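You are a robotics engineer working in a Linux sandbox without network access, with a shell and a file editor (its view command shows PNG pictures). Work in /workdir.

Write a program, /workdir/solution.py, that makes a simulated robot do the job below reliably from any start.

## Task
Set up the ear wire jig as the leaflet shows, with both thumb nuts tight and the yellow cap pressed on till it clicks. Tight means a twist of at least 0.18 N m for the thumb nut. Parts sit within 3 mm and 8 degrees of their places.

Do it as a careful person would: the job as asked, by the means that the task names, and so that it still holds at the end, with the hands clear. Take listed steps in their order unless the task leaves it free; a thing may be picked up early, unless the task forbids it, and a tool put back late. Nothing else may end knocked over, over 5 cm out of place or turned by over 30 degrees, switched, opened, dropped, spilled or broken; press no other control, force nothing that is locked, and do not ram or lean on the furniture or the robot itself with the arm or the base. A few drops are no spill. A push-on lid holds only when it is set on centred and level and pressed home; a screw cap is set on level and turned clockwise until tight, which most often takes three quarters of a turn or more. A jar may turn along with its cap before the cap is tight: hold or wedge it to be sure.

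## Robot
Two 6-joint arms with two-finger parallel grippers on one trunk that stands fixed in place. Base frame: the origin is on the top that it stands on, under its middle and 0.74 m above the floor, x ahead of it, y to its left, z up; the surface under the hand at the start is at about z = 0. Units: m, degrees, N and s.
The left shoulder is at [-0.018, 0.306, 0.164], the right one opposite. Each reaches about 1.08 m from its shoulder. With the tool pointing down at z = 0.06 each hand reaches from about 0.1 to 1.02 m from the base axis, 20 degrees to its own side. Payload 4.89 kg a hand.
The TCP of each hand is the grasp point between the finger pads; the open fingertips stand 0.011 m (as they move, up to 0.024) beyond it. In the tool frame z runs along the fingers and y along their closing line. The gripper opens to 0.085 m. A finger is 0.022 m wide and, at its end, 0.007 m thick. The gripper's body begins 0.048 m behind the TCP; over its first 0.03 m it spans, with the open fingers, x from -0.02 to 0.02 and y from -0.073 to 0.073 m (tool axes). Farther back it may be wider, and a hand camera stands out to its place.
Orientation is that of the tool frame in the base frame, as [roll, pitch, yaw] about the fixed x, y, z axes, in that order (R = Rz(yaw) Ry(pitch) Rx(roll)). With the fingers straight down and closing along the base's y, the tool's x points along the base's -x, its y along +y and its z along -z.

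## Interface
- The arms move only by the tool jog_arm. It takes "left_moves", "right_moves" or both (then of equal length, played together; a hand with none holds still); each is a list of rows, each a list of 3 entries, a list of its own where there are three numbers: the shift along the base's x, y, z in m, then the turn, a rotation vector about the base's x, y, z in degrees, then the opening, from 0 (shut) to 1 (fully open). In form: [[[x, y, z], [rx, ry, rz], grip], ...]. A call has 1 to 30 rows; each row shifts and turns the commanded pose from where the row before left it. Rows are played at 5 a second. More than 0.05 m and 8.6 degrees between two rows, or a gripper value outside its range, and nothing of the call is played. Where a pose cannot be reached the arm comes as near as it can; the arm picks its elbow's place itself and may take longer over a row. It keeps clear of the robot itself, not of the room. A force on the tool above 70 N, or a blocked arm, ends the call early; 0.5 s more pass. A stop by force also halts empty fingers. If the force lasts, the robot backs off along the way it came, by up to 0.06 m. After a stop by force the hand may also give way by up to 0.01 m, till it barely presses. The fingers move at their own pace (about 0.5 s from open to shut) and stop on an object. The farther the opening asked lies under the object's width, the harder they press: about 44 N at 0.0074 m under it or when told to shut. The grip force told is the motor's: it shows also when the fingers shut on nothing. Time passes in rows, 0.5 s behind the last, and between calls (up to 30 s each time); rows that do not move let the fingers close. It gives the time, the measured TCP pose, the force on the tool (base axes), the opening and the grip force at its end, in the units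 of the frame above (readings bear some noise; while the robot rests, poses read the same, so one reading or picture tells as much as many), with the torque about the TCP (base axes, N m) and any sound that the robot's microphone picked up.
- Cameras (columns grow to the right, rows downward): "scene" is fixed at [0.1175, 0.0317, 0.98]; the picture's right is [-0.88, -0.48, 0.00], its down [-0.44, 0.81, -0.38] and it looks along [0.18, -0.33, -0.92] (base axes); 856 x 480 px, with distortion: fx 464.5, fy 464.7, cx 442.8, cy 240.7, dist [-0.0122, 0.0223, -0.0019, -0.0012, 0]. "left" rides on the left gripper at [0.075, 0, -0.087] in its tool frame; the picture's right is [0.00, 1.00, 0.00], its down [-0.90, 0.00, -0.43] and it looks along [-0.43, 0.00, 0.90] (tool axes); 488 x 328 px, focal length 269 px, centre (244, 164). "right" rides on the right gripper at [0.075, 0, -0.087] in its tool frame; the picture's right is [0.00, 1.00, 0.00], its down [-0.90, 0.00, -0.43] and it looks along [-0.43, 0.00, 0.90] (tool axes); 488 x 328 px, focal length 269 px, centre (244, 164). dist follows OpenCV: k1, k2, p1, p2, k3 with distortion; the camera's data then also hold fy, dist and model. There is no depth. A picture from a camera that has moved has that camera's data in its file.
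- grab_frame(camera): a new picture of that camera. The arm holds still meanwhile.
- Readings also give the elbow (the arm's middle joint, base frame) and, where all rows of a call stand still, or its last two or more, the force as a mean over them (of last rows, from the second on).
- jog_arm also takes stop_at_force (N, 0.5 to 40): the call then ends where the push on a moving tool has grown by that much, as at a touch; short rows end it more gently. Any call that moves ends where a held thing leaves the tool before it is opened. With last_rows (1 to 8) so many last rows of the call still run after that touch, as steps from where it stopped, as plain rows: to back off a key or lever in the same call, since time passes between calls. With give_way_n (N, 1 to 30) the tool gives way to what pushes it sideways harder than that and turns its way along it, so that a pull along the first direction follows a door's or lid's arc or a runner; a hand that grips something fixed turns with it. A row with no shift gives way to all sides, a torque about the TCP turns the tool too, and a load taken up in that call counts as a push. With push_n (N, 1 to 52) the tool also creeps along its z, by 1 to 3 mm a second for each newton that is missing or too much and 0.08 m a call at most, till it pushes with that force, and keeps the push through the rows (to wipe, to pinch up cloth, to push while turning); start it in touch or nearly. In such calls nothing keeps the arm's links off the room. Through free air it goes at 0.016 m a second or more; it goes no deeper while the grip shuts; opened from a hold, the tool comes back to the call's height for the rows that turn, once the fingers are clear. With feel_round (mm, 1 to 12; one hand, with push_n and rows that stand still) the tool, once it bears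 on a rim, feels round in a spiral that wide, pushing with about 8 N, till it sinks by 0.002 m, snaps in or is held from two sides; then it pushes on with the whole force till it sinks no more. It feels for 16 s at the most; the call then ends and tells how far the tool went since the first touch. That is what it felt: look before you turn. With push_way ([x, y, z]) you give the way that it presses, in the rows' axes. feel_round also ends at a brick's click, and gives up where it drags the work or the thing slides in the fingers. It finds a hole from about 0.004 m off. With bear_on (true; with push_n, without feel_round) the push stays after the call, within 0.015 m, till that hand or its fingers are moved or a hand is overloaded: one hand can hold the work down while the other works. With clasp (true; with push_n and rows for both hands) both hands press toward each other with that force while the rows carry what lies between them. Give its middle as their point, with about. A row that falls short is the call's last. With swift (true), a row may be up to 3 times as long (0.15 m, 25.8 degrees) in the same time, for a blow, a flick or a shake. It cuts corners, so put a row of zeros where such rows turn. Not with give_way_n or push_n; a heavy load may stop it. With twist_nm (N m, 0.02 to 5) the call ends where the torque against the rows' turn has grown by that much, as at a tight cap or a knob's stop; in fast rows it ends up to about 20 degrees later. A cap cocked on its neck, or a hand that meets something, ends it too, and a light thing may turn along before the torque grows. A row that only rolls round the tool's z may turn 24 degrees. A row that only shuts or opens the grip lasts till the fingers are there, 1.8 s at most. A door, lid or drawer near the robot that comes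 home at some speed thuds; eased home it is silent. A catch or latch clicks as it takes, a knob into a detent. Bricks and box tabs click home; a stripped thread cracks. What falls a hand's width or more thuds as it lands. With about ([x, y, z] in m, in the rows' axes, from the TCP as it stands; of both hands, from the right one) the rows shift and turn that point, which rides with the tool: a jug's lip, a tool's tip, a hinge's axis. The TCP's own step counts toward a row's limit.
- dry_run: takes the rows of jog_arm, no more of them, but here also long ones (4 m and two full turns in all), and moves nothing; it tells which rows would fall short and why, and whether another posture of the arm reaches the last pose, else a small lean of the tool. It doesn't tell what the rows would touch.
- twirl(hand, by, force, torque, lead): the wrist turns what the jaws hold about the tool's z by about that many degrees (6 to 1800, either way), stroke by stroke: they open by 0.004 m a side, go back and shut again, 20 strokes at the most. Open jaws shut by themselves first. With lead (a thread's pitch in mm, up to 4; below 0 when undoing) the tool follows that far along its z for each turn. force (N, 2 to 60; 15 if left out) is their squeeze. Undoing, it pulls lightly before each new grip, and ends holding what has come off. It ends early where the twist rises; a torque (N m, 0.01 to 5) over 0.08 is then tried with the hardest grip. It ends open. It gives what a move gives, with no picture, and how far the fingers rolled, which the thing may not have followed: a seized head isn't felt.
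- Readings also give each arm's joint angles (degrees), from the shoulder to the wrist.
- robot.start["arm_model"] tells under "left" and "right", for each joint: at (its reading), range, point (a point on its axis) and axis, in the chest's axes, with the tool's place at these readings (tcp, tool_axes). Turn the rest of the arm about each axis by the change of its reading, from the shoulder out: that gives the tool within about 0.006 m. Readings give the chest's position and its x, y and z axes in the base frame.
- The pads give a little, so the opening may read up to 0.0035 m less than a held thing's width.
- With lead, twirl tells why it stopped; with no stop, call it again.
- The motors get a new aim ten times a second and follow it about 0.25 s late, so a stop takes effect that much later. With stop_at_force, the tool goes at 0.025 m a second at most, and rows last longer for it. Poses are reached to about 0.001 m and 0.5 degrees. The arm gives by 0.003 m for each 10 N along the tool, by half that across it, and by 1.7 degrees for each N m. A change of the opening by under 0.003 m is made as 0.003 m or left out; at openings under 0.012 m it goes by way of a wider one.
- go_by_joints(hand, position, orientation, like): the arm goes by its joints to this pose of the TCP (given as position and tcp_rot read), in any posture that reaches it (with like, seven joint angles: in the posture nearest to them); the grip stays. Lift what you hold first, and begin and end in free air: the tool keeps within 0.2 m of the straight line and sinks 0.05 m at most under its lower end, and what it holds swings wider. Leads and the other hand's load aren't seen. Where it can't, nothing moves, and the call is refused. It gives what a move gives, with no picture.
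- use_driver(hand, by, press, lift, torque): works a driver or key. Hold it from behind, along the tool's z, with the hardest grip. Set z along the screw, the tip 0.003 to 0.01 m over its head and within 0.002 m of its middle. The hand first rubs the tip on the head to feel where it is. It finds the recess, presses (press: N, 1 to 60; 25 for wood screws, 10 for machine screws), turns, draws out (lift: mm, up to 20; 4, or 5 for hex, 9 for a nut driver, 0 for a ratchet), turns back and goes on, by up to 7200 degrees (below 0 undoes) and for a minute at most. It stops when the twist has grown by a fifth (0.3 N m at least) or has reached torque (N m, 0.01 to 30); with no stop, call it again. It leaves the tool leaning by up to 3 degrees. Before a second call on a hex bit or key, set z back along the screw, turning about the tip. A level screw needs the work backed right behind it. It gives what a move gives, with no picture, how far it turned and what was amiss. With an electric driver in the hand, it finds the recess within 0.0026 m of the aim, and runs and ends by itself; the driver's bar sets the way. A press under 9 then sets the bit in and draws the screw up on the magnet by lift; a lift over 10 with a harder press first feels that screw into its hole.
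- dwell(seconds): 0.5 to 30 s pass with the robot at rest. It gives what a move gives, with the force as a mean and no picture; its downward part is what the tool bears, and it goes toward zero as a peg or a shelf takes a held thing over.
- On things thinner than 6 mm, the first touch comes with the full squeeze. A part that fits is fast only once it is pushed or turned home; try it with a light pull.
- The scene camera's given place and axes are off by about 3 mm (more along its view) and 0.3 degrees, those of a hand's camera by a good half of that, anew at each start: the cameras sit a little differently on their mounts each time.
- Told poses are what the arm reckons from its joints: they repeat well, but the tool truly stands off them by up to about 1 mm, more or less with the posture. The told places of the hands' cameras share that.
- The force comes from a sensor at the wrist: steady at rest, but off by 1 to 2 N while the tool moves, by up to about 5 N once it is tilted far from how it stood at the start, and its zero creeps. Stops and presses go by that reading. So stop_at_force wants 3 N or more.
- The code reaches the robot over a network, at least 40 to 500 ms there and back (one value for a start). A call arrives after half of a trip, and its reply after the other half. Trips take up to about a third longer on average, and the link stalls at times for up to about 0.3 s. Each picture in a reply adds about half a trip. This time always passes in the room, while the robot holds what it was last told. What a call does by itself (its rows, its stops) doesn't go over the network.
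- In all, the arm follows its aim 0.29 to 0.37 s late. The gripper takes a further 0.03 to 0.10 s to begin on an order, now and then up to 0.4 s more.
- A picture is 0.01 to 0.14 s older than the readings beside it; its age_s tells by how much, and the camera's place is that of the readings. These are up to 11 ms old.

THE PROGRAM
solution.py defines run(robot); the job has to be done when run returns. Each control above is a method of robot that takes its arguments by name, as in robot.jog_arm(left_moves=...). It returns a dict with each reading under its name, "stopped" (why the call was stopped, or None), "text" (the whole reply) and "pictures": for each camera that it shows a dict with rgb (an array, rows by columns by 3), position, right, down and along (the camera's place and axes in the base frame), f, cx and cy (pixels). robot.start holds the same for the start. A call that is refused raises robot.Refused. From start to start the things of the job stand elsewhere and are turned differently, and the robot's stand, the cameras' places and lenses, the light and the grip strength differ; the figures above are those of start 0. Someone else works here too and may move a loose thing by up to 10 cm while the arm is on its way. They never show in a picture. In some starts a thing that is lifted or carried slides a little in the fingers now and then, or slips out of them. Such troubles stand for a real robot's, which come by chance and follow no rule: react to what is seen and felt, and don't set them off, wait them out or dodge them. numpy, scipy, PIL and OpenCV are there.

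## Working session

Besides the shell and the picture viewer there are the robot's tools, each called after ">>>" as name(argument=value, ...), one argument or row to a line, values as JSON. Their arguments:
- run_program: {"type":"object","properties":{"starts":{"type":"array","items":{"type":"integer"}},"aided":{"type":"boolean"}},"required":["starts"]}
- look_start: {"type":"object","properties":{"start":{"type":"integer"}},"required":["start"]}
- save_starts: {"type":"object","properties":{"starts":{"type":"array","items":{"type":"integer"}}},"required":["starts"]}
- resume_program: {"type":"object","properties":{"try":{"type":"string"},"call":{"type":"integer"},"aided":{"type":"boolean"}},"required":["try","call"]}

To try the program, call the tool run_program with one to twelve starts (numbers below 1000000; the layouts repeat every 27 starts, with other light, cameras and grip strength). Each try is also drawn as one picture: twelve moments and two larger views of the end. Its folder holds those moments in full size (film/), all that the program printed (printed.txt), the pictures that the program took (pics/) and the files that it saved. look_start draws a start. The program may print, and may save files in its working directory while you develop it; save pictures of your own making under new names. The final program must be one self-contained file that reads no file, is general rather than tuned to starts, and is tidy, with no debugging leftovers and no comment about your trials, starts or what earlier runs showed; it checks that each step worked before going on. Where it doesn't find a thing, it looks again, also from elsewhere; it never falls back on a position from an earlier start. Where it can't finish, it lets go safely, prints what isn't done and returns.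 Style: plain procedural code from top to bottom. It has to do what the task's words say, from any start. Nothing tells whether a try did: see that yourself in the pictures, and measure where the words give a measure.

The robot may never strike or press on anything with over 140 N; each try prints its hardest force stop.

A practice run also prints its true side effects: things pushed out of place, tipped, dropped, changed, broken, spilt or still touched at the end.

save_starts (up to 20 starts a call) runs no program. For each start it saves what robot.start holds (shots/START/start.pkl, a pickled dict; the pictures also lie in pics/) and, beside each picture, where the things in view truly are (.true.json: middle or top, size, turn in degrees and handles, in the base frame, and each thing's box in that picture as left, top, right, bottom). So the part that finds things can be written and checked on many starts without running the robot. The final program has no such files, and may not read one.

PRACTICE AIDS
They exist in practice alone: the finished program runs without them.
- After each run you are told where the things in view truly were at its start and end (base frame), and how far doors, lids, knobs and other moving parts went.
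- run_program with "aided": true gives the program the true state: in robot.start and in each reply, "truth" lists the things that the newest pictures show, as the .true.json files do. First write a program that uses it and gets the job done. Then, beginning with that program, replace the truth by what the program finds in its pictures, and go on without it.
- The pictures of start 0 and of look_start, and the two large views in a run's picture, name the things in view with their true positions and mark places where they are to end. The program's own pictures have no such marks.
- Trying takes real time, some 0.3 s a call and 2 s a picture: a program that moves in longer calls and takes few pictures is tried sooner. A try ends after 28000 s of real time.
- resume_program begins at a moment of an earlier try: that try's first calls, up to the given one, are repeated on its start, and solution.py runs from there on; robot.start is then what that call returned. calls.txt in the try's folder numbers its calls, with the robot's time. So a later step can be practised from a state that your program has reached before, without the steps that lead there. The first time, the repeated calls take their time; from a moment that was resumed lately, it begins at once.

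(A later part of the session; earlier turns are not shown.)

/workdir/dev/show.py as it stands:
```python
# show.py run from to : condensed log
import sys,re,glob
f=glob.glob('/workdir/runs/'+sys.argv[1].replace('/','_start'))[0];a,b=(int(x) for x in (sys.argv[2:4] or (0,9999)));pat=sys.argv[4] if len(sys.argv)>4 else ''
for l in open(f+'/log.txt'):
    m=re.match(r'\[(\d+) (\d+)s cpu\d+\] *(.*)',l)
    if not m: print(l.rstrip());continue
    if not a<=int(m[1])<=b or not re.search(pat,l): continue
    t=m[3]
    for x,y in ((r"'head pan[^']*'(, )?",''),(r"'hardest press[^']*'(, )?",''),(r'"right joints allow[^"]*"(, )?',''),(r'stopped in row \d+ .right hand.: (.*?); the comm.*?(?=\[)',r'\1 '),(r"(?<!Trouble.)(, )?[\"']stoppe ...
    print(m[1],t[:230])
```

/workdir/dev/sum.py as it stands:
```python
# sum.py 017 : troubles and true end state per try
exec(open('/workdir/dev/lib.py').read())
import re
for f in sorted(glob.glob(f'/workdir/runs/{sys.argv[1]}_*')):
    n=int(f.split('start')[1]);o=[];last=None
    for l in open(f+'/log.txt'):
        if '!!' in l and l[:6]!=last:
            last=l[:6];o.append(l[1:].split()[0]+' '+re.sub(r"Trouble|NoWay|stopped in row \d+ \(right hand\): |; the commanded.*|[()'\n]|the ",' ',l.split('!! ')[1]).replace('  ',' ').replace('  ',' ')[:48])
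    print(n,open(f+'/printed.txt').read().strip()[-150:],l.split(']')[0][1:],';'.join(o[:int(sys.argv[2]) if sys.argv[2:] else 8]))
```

>>> run_program(
  starts=[103,110,111,149,151,152,153,156,159,160],
  aided=true,
)

```text
start 103: the program ran to its end; ended at 1760 s after 578 calls; force stops 0; side effects: none; picture: runs/021_start103/film.png
truly, at the start (base frame, m): large former middle [0.39, -0.826, 0.017], turned -153.0 degrees; small former middle [0.151, -0.734, 0.017], turned 132.0 degrees; stop peg middle [0.354, -0.78, 0.017], turned 84.0 degrees; stop peg middle [0.322, -0.97, 0.017], turned 169.0 degrees; stop peg middle [0.193, -0.759, 0.017], turned 19.0 degrees; wire guide middle [0.398, -0.479, 0.006], turned 11.0 degrees; bending lever middle [0.414, -0.674, 0.013], turned -101.0 degrees; thumb nut middle [0.103, -0.716, 0.008], turned 1.0 degrees; thumb nut middle [0.237, -0.287, 0.008], turned 130.0 degrees; pivot cap middle [0.297, -0.339, 0.008], turned 13.0 degrees; leaflet middle [0.58, 0.08, 0.133], turned -90.0 degrees; ladybird spot middle [0.441, -0.09, 0.007], turned 90.0 degrees; ladybird spot middle [0.441, -0.142, 0.007], turned 90.0 degrees; ladybird collar middle [0.377, -0.12, 0.006], turned -90.0 degrees; ladybird eye middle [0.441, -0.194, 0.007], turned 90.0 degrees; ladybird eye middle [0.441, -0.244, 0.007], turned 90.0 degrees
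truly, at the end (base frame, m): large former middle [0.254, -0.664, 0.023], turned -168.0 degrees; small former middle [0.288, -0.63, 0.023], turned 162.0 degrees; stop peg middle [0.288, -0.698, 0.023], turned 82.0 degrees; stop peg middle [0.255, -0.596, 0.023], turned 168.0 degrees; stop peg middle [0.254, -0.698, 0.023], turned 34.0 degrees; wire guide middle [0.267, -0.548, 0.026], turned -90.0 degrees; bending lever middle [0.328, -0.672, 0.033], turned -90.0 degrees; nylon roller middle [0.328, -0.641, 0.039], turned -150.0 degrees; thumb nut middle [0.301, -0.548, 0.04], turned 75.0 degrees; thumb nut middle [0.233, -0.548, 0.039], turned 114.0 degrees; pivot cap middle [0.327, -0.596, 0.04], turned 55.0 degrees; right wing case middle [0.262, -0.213, 0.006], turned -90.0 degrees; ladybird head middle [0.377, -0.225, 0.006], turned -90.0 degrees; left wing case middle [0.262, -0.117, 0.006], turned -90.0 degrees; ladybird eye middle [0.441, -0.244, 0.007], turned 90.0 degrees; ladybird eye middle [0.441, -0.194, 0.007], turned 90.0 degrees
The jig is set up.

start 110: the program ran to its end; ended at 1424 s after 668 calls; force stops 0; side effects: none; picture: runs/021_start110/film.png
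truly, at the start (base frame, m): large former middle [0.433, -0.58, 0.017], turned 89.0 degrees; small former middle [0.453, -0.821, 0.017], turned -54.0 degrees; stop peg middle [0.182, -0.683, 0.017], turned 67.0 degrees; stop peg middle [0.204, -0.818, 0.017], turned 86.0 degrees; stop peg middle [0.229, -0.666, 0.017], turned 124.0 degrees; bending lever middle [0.136, -0.258, 0.013], turned 176.0 degrees; nylon roller middle [0.419, -0.418, 0.007], turned -135.0 degrees; thumb nut middle [0.347, -0.406, 0.008], turned 162.0 degrees; pivot cap middle [0.209, -0.614, 0.008], turned 147.0 degrees; leaflet middle [0.63, 0.13, 0.133], turned -90.0 degrees; ladybird spot middle [0.491, -0.04, 0.007], turned 90.0 degrees; ladybird spot middle [0.491, -0.092, 0.007], turned 90.0 degrees; ladybird collar middle [0.427, -0.07, 0.006], turned -90.0 degrees; ladybird eye middle [0.491, -0.144, 0.007], turned 90.0 degrees; ladybird eye middle [0.491, -0.194, 0.007], turned 90.0 degrees; ladybird head middle [0.427, -0.175, 0.006], turned -90.0 degrees
truly, at the end (base frame, m): large former middle [0.305, -0.614, 0.023], turned -71.0 degrees; small former middle [0.338, -0.58, 0.023], turned -54.0 degrees; stop peg middle [0.304, -0.648, 0.023], turned 97.0 degrees; stop peg middle [0.304, -0.546, 0.023], turned -164.0 degrees; stop peg middle [0.338, -0.648, 0.023], turned 139.0 degrees; wire guide middle [0.317, -0.498, 0.026], turned -90.0 degrees; bending lever middle [0.377, -0.622, 0.033], turned -90.0 degrees; nylon roller middle [0.377, -0.591, 0.039], turned -163.0 degrees; thumb nut middle [0.351, -0.498, 0.039], turned 145.0 degrees; thumb nut middle [0.283, -0.498, 0.039], turned 100.0 degrees; pivot cap middle [0.377, -0.546, 0.04], turned 71.0 degrees;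 right wing case middle [0.312, -0.163, 0.006], turned -90.0 degrees; ladybird head middle [0.427, -0.175, 0.006], turned -90.0 degrees; left wing case middle [0.312, -0.067, 0.006], turned -90.0 degrees; ladybird eye middle [0.491, -0.194, 0.007], turned 90.0 degrees
The jig is set up.

start 111: the program ran to its end; ended at 1378 s after 565 calls; force stops 0; side effects: none; picture: runs/021_start111/film.png
truly, at the start (base frame, m): large former middle [0.369, -0.417, 0.017], turned -120.0 degrees; stop peg middle [0.264, -0.42, 0.017], turned 18.0 degrees; stop peg middle [0.478, -0.205, 0.017], turned -34.0 degrees; stop peg middle [0.224, -0.421, 0.017], turned -157.0 degrees; wire guide middle [0.176, -0.289, 0.006], turned 103.0 degrees; bending lever middle [0.453, -0.488, 0.013], turned -103.0 degrees; nylon roller middle [0.438, -0.245, 0.007], turned -116.0 degrees; thumb nut middle [0.263, -0.068, 0.008], turned 179.0 degrees; thumb nut middle [0.297, 0.043, 0.008], turned 91.0 degrees; pivot cap middle [0.272, -0.118, 0.008], turned -107.0 degrees; leaflet middle [0.613, -0.227, 0.133], turned -91.0 degrees; ladybird eye middle [0.491, 0.106, 0.007], turned 90.0 degrees; ladybird eye middle [0.491, 0.156, 0.007], turned 90.0 degrees; ladybird head middle [0.427, 0.125, 0.006], turned -90.0 degrees; ladybird spot middle [0.491, 0.208, 0.007], turned 90.0 degrees; right wing case middle [0.312, 0.137, 0.006], turned -90.0 degrees
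truly, at the end (base frame, m): large former middle [0.304, -0.313, 0.023], turned 165.0 degrees; small former middle [0.338, -0.28, 0.023], turned -158.0 degrees; stop peg middle [0.304, -0.348, 0.023], turned 77.0 degrees; stop peg middle [0.304, -0.246, 0.023], turned -34.0 degrees; stop peg middle [0.338, -0.348, 0.023], turned 158.0 degrees; wire guide middle [0.317, -0.198, 0.026], turned 90.0 degrees; bending lever middle [0.378, -0.323, 0.033], turned -90.0 degrees; nylon roller middle [0.377, -0.291, 0.039], turned -116.0 degrees; thumb nut middle [0.351, -0.198, 0.039], turned 153.0 degrees; thumb nut middle [0.283, -0.198, 0.039], turned 52.0 degrees; pivot cap middle [0.377, -0.246, 0.04], turned -138.0 degrees; leaflet middle [0.63, 0.43, 0.133], turned -90.0 degrees; leaflet middle [0.613, -0.227, 0.133], turned -91.0 degrees
The jig is set up.

start 149: the program ran to its end; ended at 1237 s after 509 calls; force stops 0; side effects: none; picture: runs/021_start149/film.png
truly, at the start (base frame, m): large former middle [0.464, -0.513, 0.017], turned -4.0 degrees; small former middle [0.257, -0.606, 0.017], turned -42.0 degrees; stop peg middle [0.126, -0.244, 0.017], turned 68.0 degrees; stop peg middle [0.224, -0.314, 0.017], turned 4.0 degrees; stop peg middle [0.489, -0.632, 0.017], turned -48.0 degrees; wire guide middle [0.073, 0.078, 0.006], turned -95.0 degrees; bending lever middle [0.393, -0.432, 0.013], turned 173.0 degrees; nylon roller middle [0.313, 0.054, 0.007], turned 76.0 degrees; thumb nut middle [0.221, -0.136, 0.008], turned 139.0 degrees; thumb nut middle [0.21, -0.215, 0.008], turned 88.0 degrees; pivot cap middle [0.232, 0.035, 0.008], turned 44.0 degrees; leaflet middle [0.605, -0.341, 0.133], turned -88.0 degrees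; ladybird eye middle [0.491, 0.106, 0.007], turned 90.0 degrees; ladybird head middle [0.427, 0.125, 0.006], turned -90.0 degrees; ladybird eye middle [0.491, 0.156, 0.007], turned 90.0 degrees; right wing case middle [0.312, 0.137, 0.006], turned -90.0 degrees
truly, at the end (base frame, m): large former middle [0.305, -0.314, 0.023], turned -50.0 degrees; small former middle [0.338, -0.28, 0.023], turned -102.0 degrees; stop peg middle [0.304, -0.348, 0.023], turned 100.0 degrees; stop peg middle [0.338, -0.348, 0.023], turned 19.0 degrees; stop peg middle [0.305, -0.246, 0.023], turned 133.0 degrees; wire guide middle [0.317, -0.198, 0.026], turned -90.0 degrees; bending lever middle [0.377, -0.322, 0.033], turned -90.0 degrees; nylon roller middle [0.377, -0.291, 0.039], turned 30.0 degrees; thumb nut middle [0.351, -0.198, 0.039], turned 119.0 degrees; thumb nut middle [0.283, -0.198, 0.039], turned 69.0 degrees; pivot cap middle [0.377, -0.246, 0.04], turned -1.0 degrees; leaflet middle [0.63, 0.43, 0.133], turned -90.0 degrees; leaflet middle [0.605, -0.341, 0.133], turned -88.0 degrees
The jig is set up.

start 151: the program ran to its end; ended at 1244 s after 550 calls; force stops 0; side effects: none; picture: runs/021_start151/film.png
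truly, at the start (base frame, m): large former middle [0.43, -0.339, 0.017], turned -92.0 degrees; small former middle [0.382, -0.427, 0.017], turned -177.0 degrees; stop peg middle [0.414, -0.605, 0.017], turned 102.0 degrees; stop peg middle [0.138, -0.288, 0.017], turned -61.0 degrees; wire guide middle [0.391, 0.031, 0.006], turned 175.0 degrees; bending lever middle [0.461, -0.289, 0.013], turned -90.0 degrees; nylon roller middle [0.294, -0.091, 0.007], turned -137.0 degrees; thumb nut middle [0.435, -0.109, 0.008], turned -134.0 degrees; thumb nut middle [0.214, -0.335, 0.008], turned -164.0 degrees; pivot cap middle [0.349, -0.086, 0.008], turned -134.0 degrees; leaflet middle [0.595, -0.34, 0.133], turned -93.0 degrees; ladybird eye middle [0.491, 0.106, 0.007], turned 90.0 degrees; ladybird eye middle [0.491, 0.156, 0.007], turned 90.0 degrees; ladybird head middle [0.427, 0.125, 0.006], turned -90.0 degrees; ladybird spot middle [0.491, 0.208, 0.007], turned 90.0 degrees; right wing case middle [0.312, 0.137, 0.006], turned -90.0 degrees
truly, at the end (base frame, m): large former middle [0.304, -0.313, 0.023], turned 101.0 degrees; small former middle [0.338, -0.28, 0.023], turned -146.0 degrees; stop peg middle [0.304, -0.348, 0.023], turned 102.0 degrees; stop peg middle [0.338, -0.347, 0.023], turned -31.0 degrees; stop peg middle [0.304, -0.246, 0.023], turned 34.0 degrees; wire guide middle [0.317, -0.198, 0.026], turned 90.0 degrees; bending lever middle [0.377, -0.323, 0.033], turned -90.0 degrees; nylon roller middle [0.377, -0.291, 0.039], turned -166.0 degrees; thumb nut middle [0.283, -0.198, 0.039], turned -156.0 degrees; thumb nut middle [0.351, -0.198, 0.039], turned 163.0 degrees; pivot cap middle [0.377, -0.246, 0.04], turned -163.0 degrees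; leaflet middle [0.63, 0.43, 0.133], turned -90.0 degrees; leaflet middle [0.595, -0.34, 0.133], turned -93.0 degrees
The jig is set up.

start 152: the program ran to its end; ended at 1892 s after 804 calls; force stops 0; side effects: none; picture: runs/021_start152/film.png
truly, at the start (base frame, m): large former middle [0.455, -0.83, 0.017], turned -3.0 degrees; stop peg middle [0.482, -0.516, 0.017], turned -85.0 degrees; stop peg middle [0.063, -0.642, 0.017], turned 8.0 degrees; stop peg middle [0.218, -0.595, 0.017], turned 24.0 degrees; wire guide middle [0.433, -0.203, 0.006], turned 156.0 degrees; bending lever middle [0.443, -0.481, 0.013], turned -92.0 degrees; nylon roller middle [0.458, -0.317, 0.007], turned 112.0 degrees; thumb nut middle [0.396, -0.305, 0.008], turned -46.0 degrees; thumb nut middle [0.194, -0.53, 0.008], turned 152.0 degrees; pivot cap middle [0.136, -0.304, 0.008], turned -6.0 degrees; ladybird head middle [0.427, -0.075, 0.006], turned -90.0 degrees; right wing case middle [0.312, -0.063, 0.006], turned -90.0 degrees; ladybird collar middle [0.426, 0.03, 0.006], turned -90.0 degrees; ladybird eye middle [0.491, -0.044, 0.007], turned 90.0 degrees; ladybird eye middle [0.491, -0.094, 0.007], turned 90.0 degrees; left wing case middle [0.312, 0.033, 0.006], turned -90.0 degrees
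truly, at the end (base frame, m): large former middle [0.304, -0.514, 0.023], turned 11.0 degrees; small former middle [0.338, -0.48, 0.023], turned -111.0 degrees; stop peg middle [0.304, -0.548, 0.023], turned -116.0 degrees; stop peg middle [0.304, -0.446, 0.023], turned -91.0 degrees; stop peg middle [0.338, -0.548, 0.023], turned 56.0 degrees; wire guide middle [0.317, -0.398, 0.026], turned 90.0 degrees; bending lever middle [0.377, -0.523, 0.033], turned -90.0 degrees; nylon roller middle [0.377, -0.492, 0.039], turned 81.0 degrees; thumb nut middle [0.351, -0.398, 0.039], turned -67.0 degrees; thumb nut middle [0.283, -0.398, 0.039], turned 135.0 degrees; pivot cap middle [0.377, -0.446, 0.04], turned 8.0 degrees; ladybird leg middle [0.444, 0.508, 0.005], turned 0.0 degrees; ladybird leg middle [0.444, 0.461, 0.005], turned 0.0 degrees; ladybird leg middle [0.334, 0.508, 0.005], turned 0.0 degrees; ladybird leg middle [0.334, 0.461, 0.005], turned 0.0 degrees; ladybird feeler middle [0.456, 0.402, 0.005], turned 0.0 degrees
The jig is set up.

start 153: the program ran to its end; ended at 1575 s after 625 calls; force stops 0; side effects: none; picture: runs/021_start153/film.png
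truly, at the start (base frame, m): large former middle [0.452, -0.859, 0.017], turned -5.0 degrees; small former middle [0.121, -0.788, 0.017], turned 147.0 degrees; stop peg middle [0.347, -0.945, 0.017], turned -132.0 degrees; stop peg middle [0.206, -0.652, 0.017], turned -28.0 degrees; stop peg middle [0.217, -0.686, 0.017], turned 167.0 degrees; wire guide middle [0.227, -0.392, 0.006], turned 84.0 degrees; bending lever middle [0.427, -0.64, 0.013], turned -96.0 degrees; nylon roller middle [0.439, -0.508, 0.007], turned 30.0 degrees; thumb nut middle [0.191, -0.162, 0.008], turned 31.0 degrees; thumb nut middle [0.368, -0.391, 0.008], turned -66.0 degrees; pivot cap middle [0.247, -0.344, 0.008], turned -62.0 degrees; ladybird spot middle [0.491, -0.04, 0.007], turned 90.0 degrees; ladybird spot middle [0.491, -0.092, 0.007], turned 90.0 degrees; ladybird collar middle [0.427, -0.07, 0.006], turned -90.0 degrees; ladybird eye middle [0.491, -0.144, 0.007], turned 90.0 degrees; ladybird head middle [0.427, -0.175, 0.006], turned -90.0 degrees
truly, at the end (base frame, m): large former middle [0.304, -0.614, 0.023], turned -5.0 degrees; small former middle [0.339, -0.58, 0.023], turned 87.0 degrees; stop peg middle [0.339, -0.648, 0.023], turned 168.0 degrees; stop peg middle [0.304, -0.648, 0.023], turned -13.0 degrees; stop peg middle [0.304, -0.545, 0.023], turned -164.0 degrees; wire guide middle [0.317, -0.498, 0.026], turned 90.0 degrees; bending lever middle [0.378, -0.623, 0.033], turned -90.0 degrees; nylon roller middle [0.378, -0.592, 0.039], turned 17.0 degrees; thumb nut middle [0.283, -0.498, 0.039], turned -86.0 degrees; thumb nut middle [0.351, -0.498, 0.039], turned -84.0 degrees; pivot cap middle [0.377, -0.546, 0.04], turned -32.0 degrees;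 right wing case middle [0.312, -0.163, 0.006], turned -90.0 degrees; ladybird head middle [0.427, -0.175, 0.006], turned -90.0 degrees; ladybird leg middle [0.444, 0.408, 0.005], turned 0.0 degrees; ladybird leg middle [0.334, 0.408, 0.005], turned 0.0 degrees; left wing case middle [0.312, -0.067, 0.006], turned -90.0 degrees
The jig is set up.

start 156: the program ran to its end; ended at 2156 s after 725 calls; force stops 0; side effects: none; picture: runs/021_start156/film.png
truly, at the start (base frame, m): large former middle [0.406, -0.776, 0.017], turned -40.0 degrees; small former middle [0.18, -0.808, 0.017], turned -111.0 degrees; stop peg middle [0.319, -0.629, 0.007], turned -40.0 degrees; stop peg middle [0.113, -0.553, 0.017], turned 96.0 degrees; stop peg middle [0.456, -0.598, 0.017], turned 16.0 degrees; wire guide middle [0.375, -0.167, 0.006], turned -176.0 degrees; bending lever middle [0.415, -0.641, 0.014], turned -93.0 degrees; nylon roller middle [0.495, -0.295, 0.007], turned -98.0 degrees; thumb nut middle [0.057, -0.167, 0.008], turned 41.0 degrees; pivot cap middle [0.279, -0.154, 0.008], turned 130.0 degrees; ladybird eye middle [0.491, -0.094, 0.007], turned 90.0 degrees; ladybird head middle [0.427, -0.075, 0.006], turned -90.0 degrees; ladybird eye middle [0.491, -0.044, 0.007], turned 90.0 degrees; ladybird spot middle [0.491, 0.008, 0.007], turned 90.0 degrees; ladybird collar middle [0.426, 0.03, 0.006], turned -90.0 degrees; ladybird spot middle [0.491, 0.06, 0.007], turned 90.0 degrees
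truly, at the end (base frame, m): large former middle [0.304, -0.514, 0.023], turned -25.0 degrees; small former middle [0.338, -0.48, 0.023], turned 174.0 degrees; stop peg middle [0.304, -0.548, 0.023], turned -131.0 degrees; stop peg middle [0.338, -0.548, 0.023], turned 6.0 degrees; stop peg middle [0.304, -0.446, 0.023], turned 15.0 degrees; wire guide middle [0.317, -0.398, 0.026], turned 90.0 degrees; bending lever middle [0.378, -0.522, 0.033], turned -89.0 degrees; nylon roller middle [0.378, -0.491, 0.039], turned -128.0 degrees; thumb nut middle [0.351, -0.398, 0.039], turned -57.0 degrees; thumb nut middle [0.283, -0.398, 0.039], turned -12.0 degrees; pivot cap middle [0.377, -0.446, 0.04], turned 73.0 degrees; ladybird leg middle [0.444, 0.508, 0.005], turned 0.0 degrees; ladybird leg middle [0.444, 0.461, 0.005], turned 0.0 degrees; ladybird leg middle [0.334, 0.508, 0.005], turned 0.0 degrees; ladybird leg middle [0.334, 0.461, 0.005], turned 0.0 degrees; ladybird feeler middle [0.456, 0.402, 0.005], turned 0.0 degrees
The jig is set up.

start 159: the program ran to its end; ended at 1148 s after 511 calls; force stops 0; side effects: none; picture: runs/021_start159/film.png
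truly, at the start (base frame, m): large former middle [0.477, -0.417, 0.017], turned -162.0 degrees; small former middle [0.506, -0.646, 0.017], turned -152.0 degrees; stop peg middle [0.489, -0.275, 0.017], turned -109.0 degrees; wire guide middle [0.524, -0.03, 0.006], turned -152.0 degrees; bending lever middle [0.335, -0.141, 0.013], turned 180.0 degrees; nylon roller middle [0.222, -0.015, 0.007], turned 161.0 degrees; thumb nut middle [0.426, -0.35, 0.008], turned -178.0 degrees; thumb nut middle [0.177, -0.276, 0.008], turned -12.0 degrees; pivot cap middle [0.198, -0.124, 0.008], turned 61.0 degrees; ladybird head middle [0.427, 0.125, 0.006], turned -90.0 degrees; ladybird eye middle [0.491, 0.106, 0.007], turned 90.0 degrees; leaflet middle [0.624, -0.315, 0.133], turned -92.0 degrees; right wing case middle [0.312, 0.137, 0.006], turned -90.0 degrees; ladybird eye middle [0.491, 0.156, 0.007], turned 90.0 degrees; ladybird spot middle [0.491, 0.208, 0.007], turned 90.0 degrees; ladybird collar middle [0.426, 0.23, 0.006], turned -90.0 degrees
truly, at the end (base frame, m): large former middle [0.304, -0.314, 0.023], turned 168.0 degrees; small former middle [0.338, -0.28, 0.023], turned 13.0 degrees; stop peg middle [0.338, -0.348, 0.023], turned 27.0 degrees; stop peg middle [0.305, -0.348, 0.023], turned 176.0 degrees; stop peg middle [0.304, -0.246, 0.023], turned -174.0 degrees; wire guide middle [0.317, -0.198, 0.026], turned -90.0 degrees; bending lever middle [0.377, -0.323, 0.033], turned -90.0 degrees; nylon roller middle [0.377, -0.291, 0.039], turned 114.0 degrees; thumb nut middle [0.351, -0.198, 0.039], turned -162.0 degrees; thumb nut middle [0.283, -0.198, 0.039], turned -77.0 degrees; pivot cap middle [0.377, -0.246, 0.04], turned 31.0 degrees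; leaflet middle [0.63, 0.43, 0.133], turned -90.0 degrees
The jig is set up.

start 160: the program ran to its end; ended at 1343 s after 516 calls; force stops 0; side effects: none; picture: runs/021_start160/film.png
truly, at the start (base frame, m): large former middle [0.238, -0.707, 0.017], turned -90.0 degrees; small former middle [0.24, -0.563, 0.017], turned 108.0 degrees; stop peg middle [0.473, -0.743, 0.017], turned 12.0 degrees; stop peg middle [0.243, -0.632, 0.017], turned -33.0 degrees; stop peg middle [0.474, -0.798, 0.017], turned 111.0 degrees; wire guide middle [0.147, -0.125, 0.006], turned 18.0 degrees; bending lever middle [0.435, -0.419, 0.013], turned 85.0 degrees; nylon roller middle [0.241, -0.353, 0.007], turned 124.0 degrees; thumb nut middle [0.267, -0.249, 0.008], turned 139.0 degrees; thumb nut middle [0.191, -0.505, 0.008], turned 124.0 degrees; pivot cap middle [0.188, -0.389, 0.008], turned 87.0 degrees; ladybird head middle [0.427, -0.075, 0.006], turned -90.0 degrees; right wing case middle [0.312, -0.063, 0.006], turned -90.0 degrees; ladybird collar middle [0.426, 0.03, 0.006], turned -90.0 degrees; left wing case middle [0.312, 0.033, 0.006], turned -90.0 degrees; ladybird eye middle [0.491, -0.044, 0.007], turned 90.0 degrees
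truly, at the end (base frame, m): large former middle [0.304, -0.514, 0.023], turned -4.0 degrees; small former middle [0.338, -0.48, 0.023], turned 47.0 degrees; stop peg middle [0.304, -0.446, 0.023], turned 27.0 degrees; stop peg middle [0.339, -0.548, 0.023], turned -3.0 degrees; stop peg middle [0.304, -0.548, 0.023], turned 110.0 degrees; wire guide middle [0.317, -0.398, 0.026], turned -90.0 degrees; bending lever middle [0.377, -0.523, 0.033], turned -90.0 degrees; nylon roller middle [0.378, -0.491, 0.039], turned -165.0 degrees; thumb nut middle [0.283, -0.398, 0.039], turned 73.0 degrees; thumb nut middle [0.351, -0.398, 0.039], turned 172.0 degrees; pivot cap middle [0.377, -0.446, 0.04], turned 117.0 degrees; ladybird feeler middle [0.456, 0.402, 0.005], turned 0.0 degrees; right wing case middle [0.312, -0.063, 0.006], turned -90.0 degrees; ladybird head middle [0.427, -0.075, 0.006], turned -90.0 degrees
The jig is set up.
```

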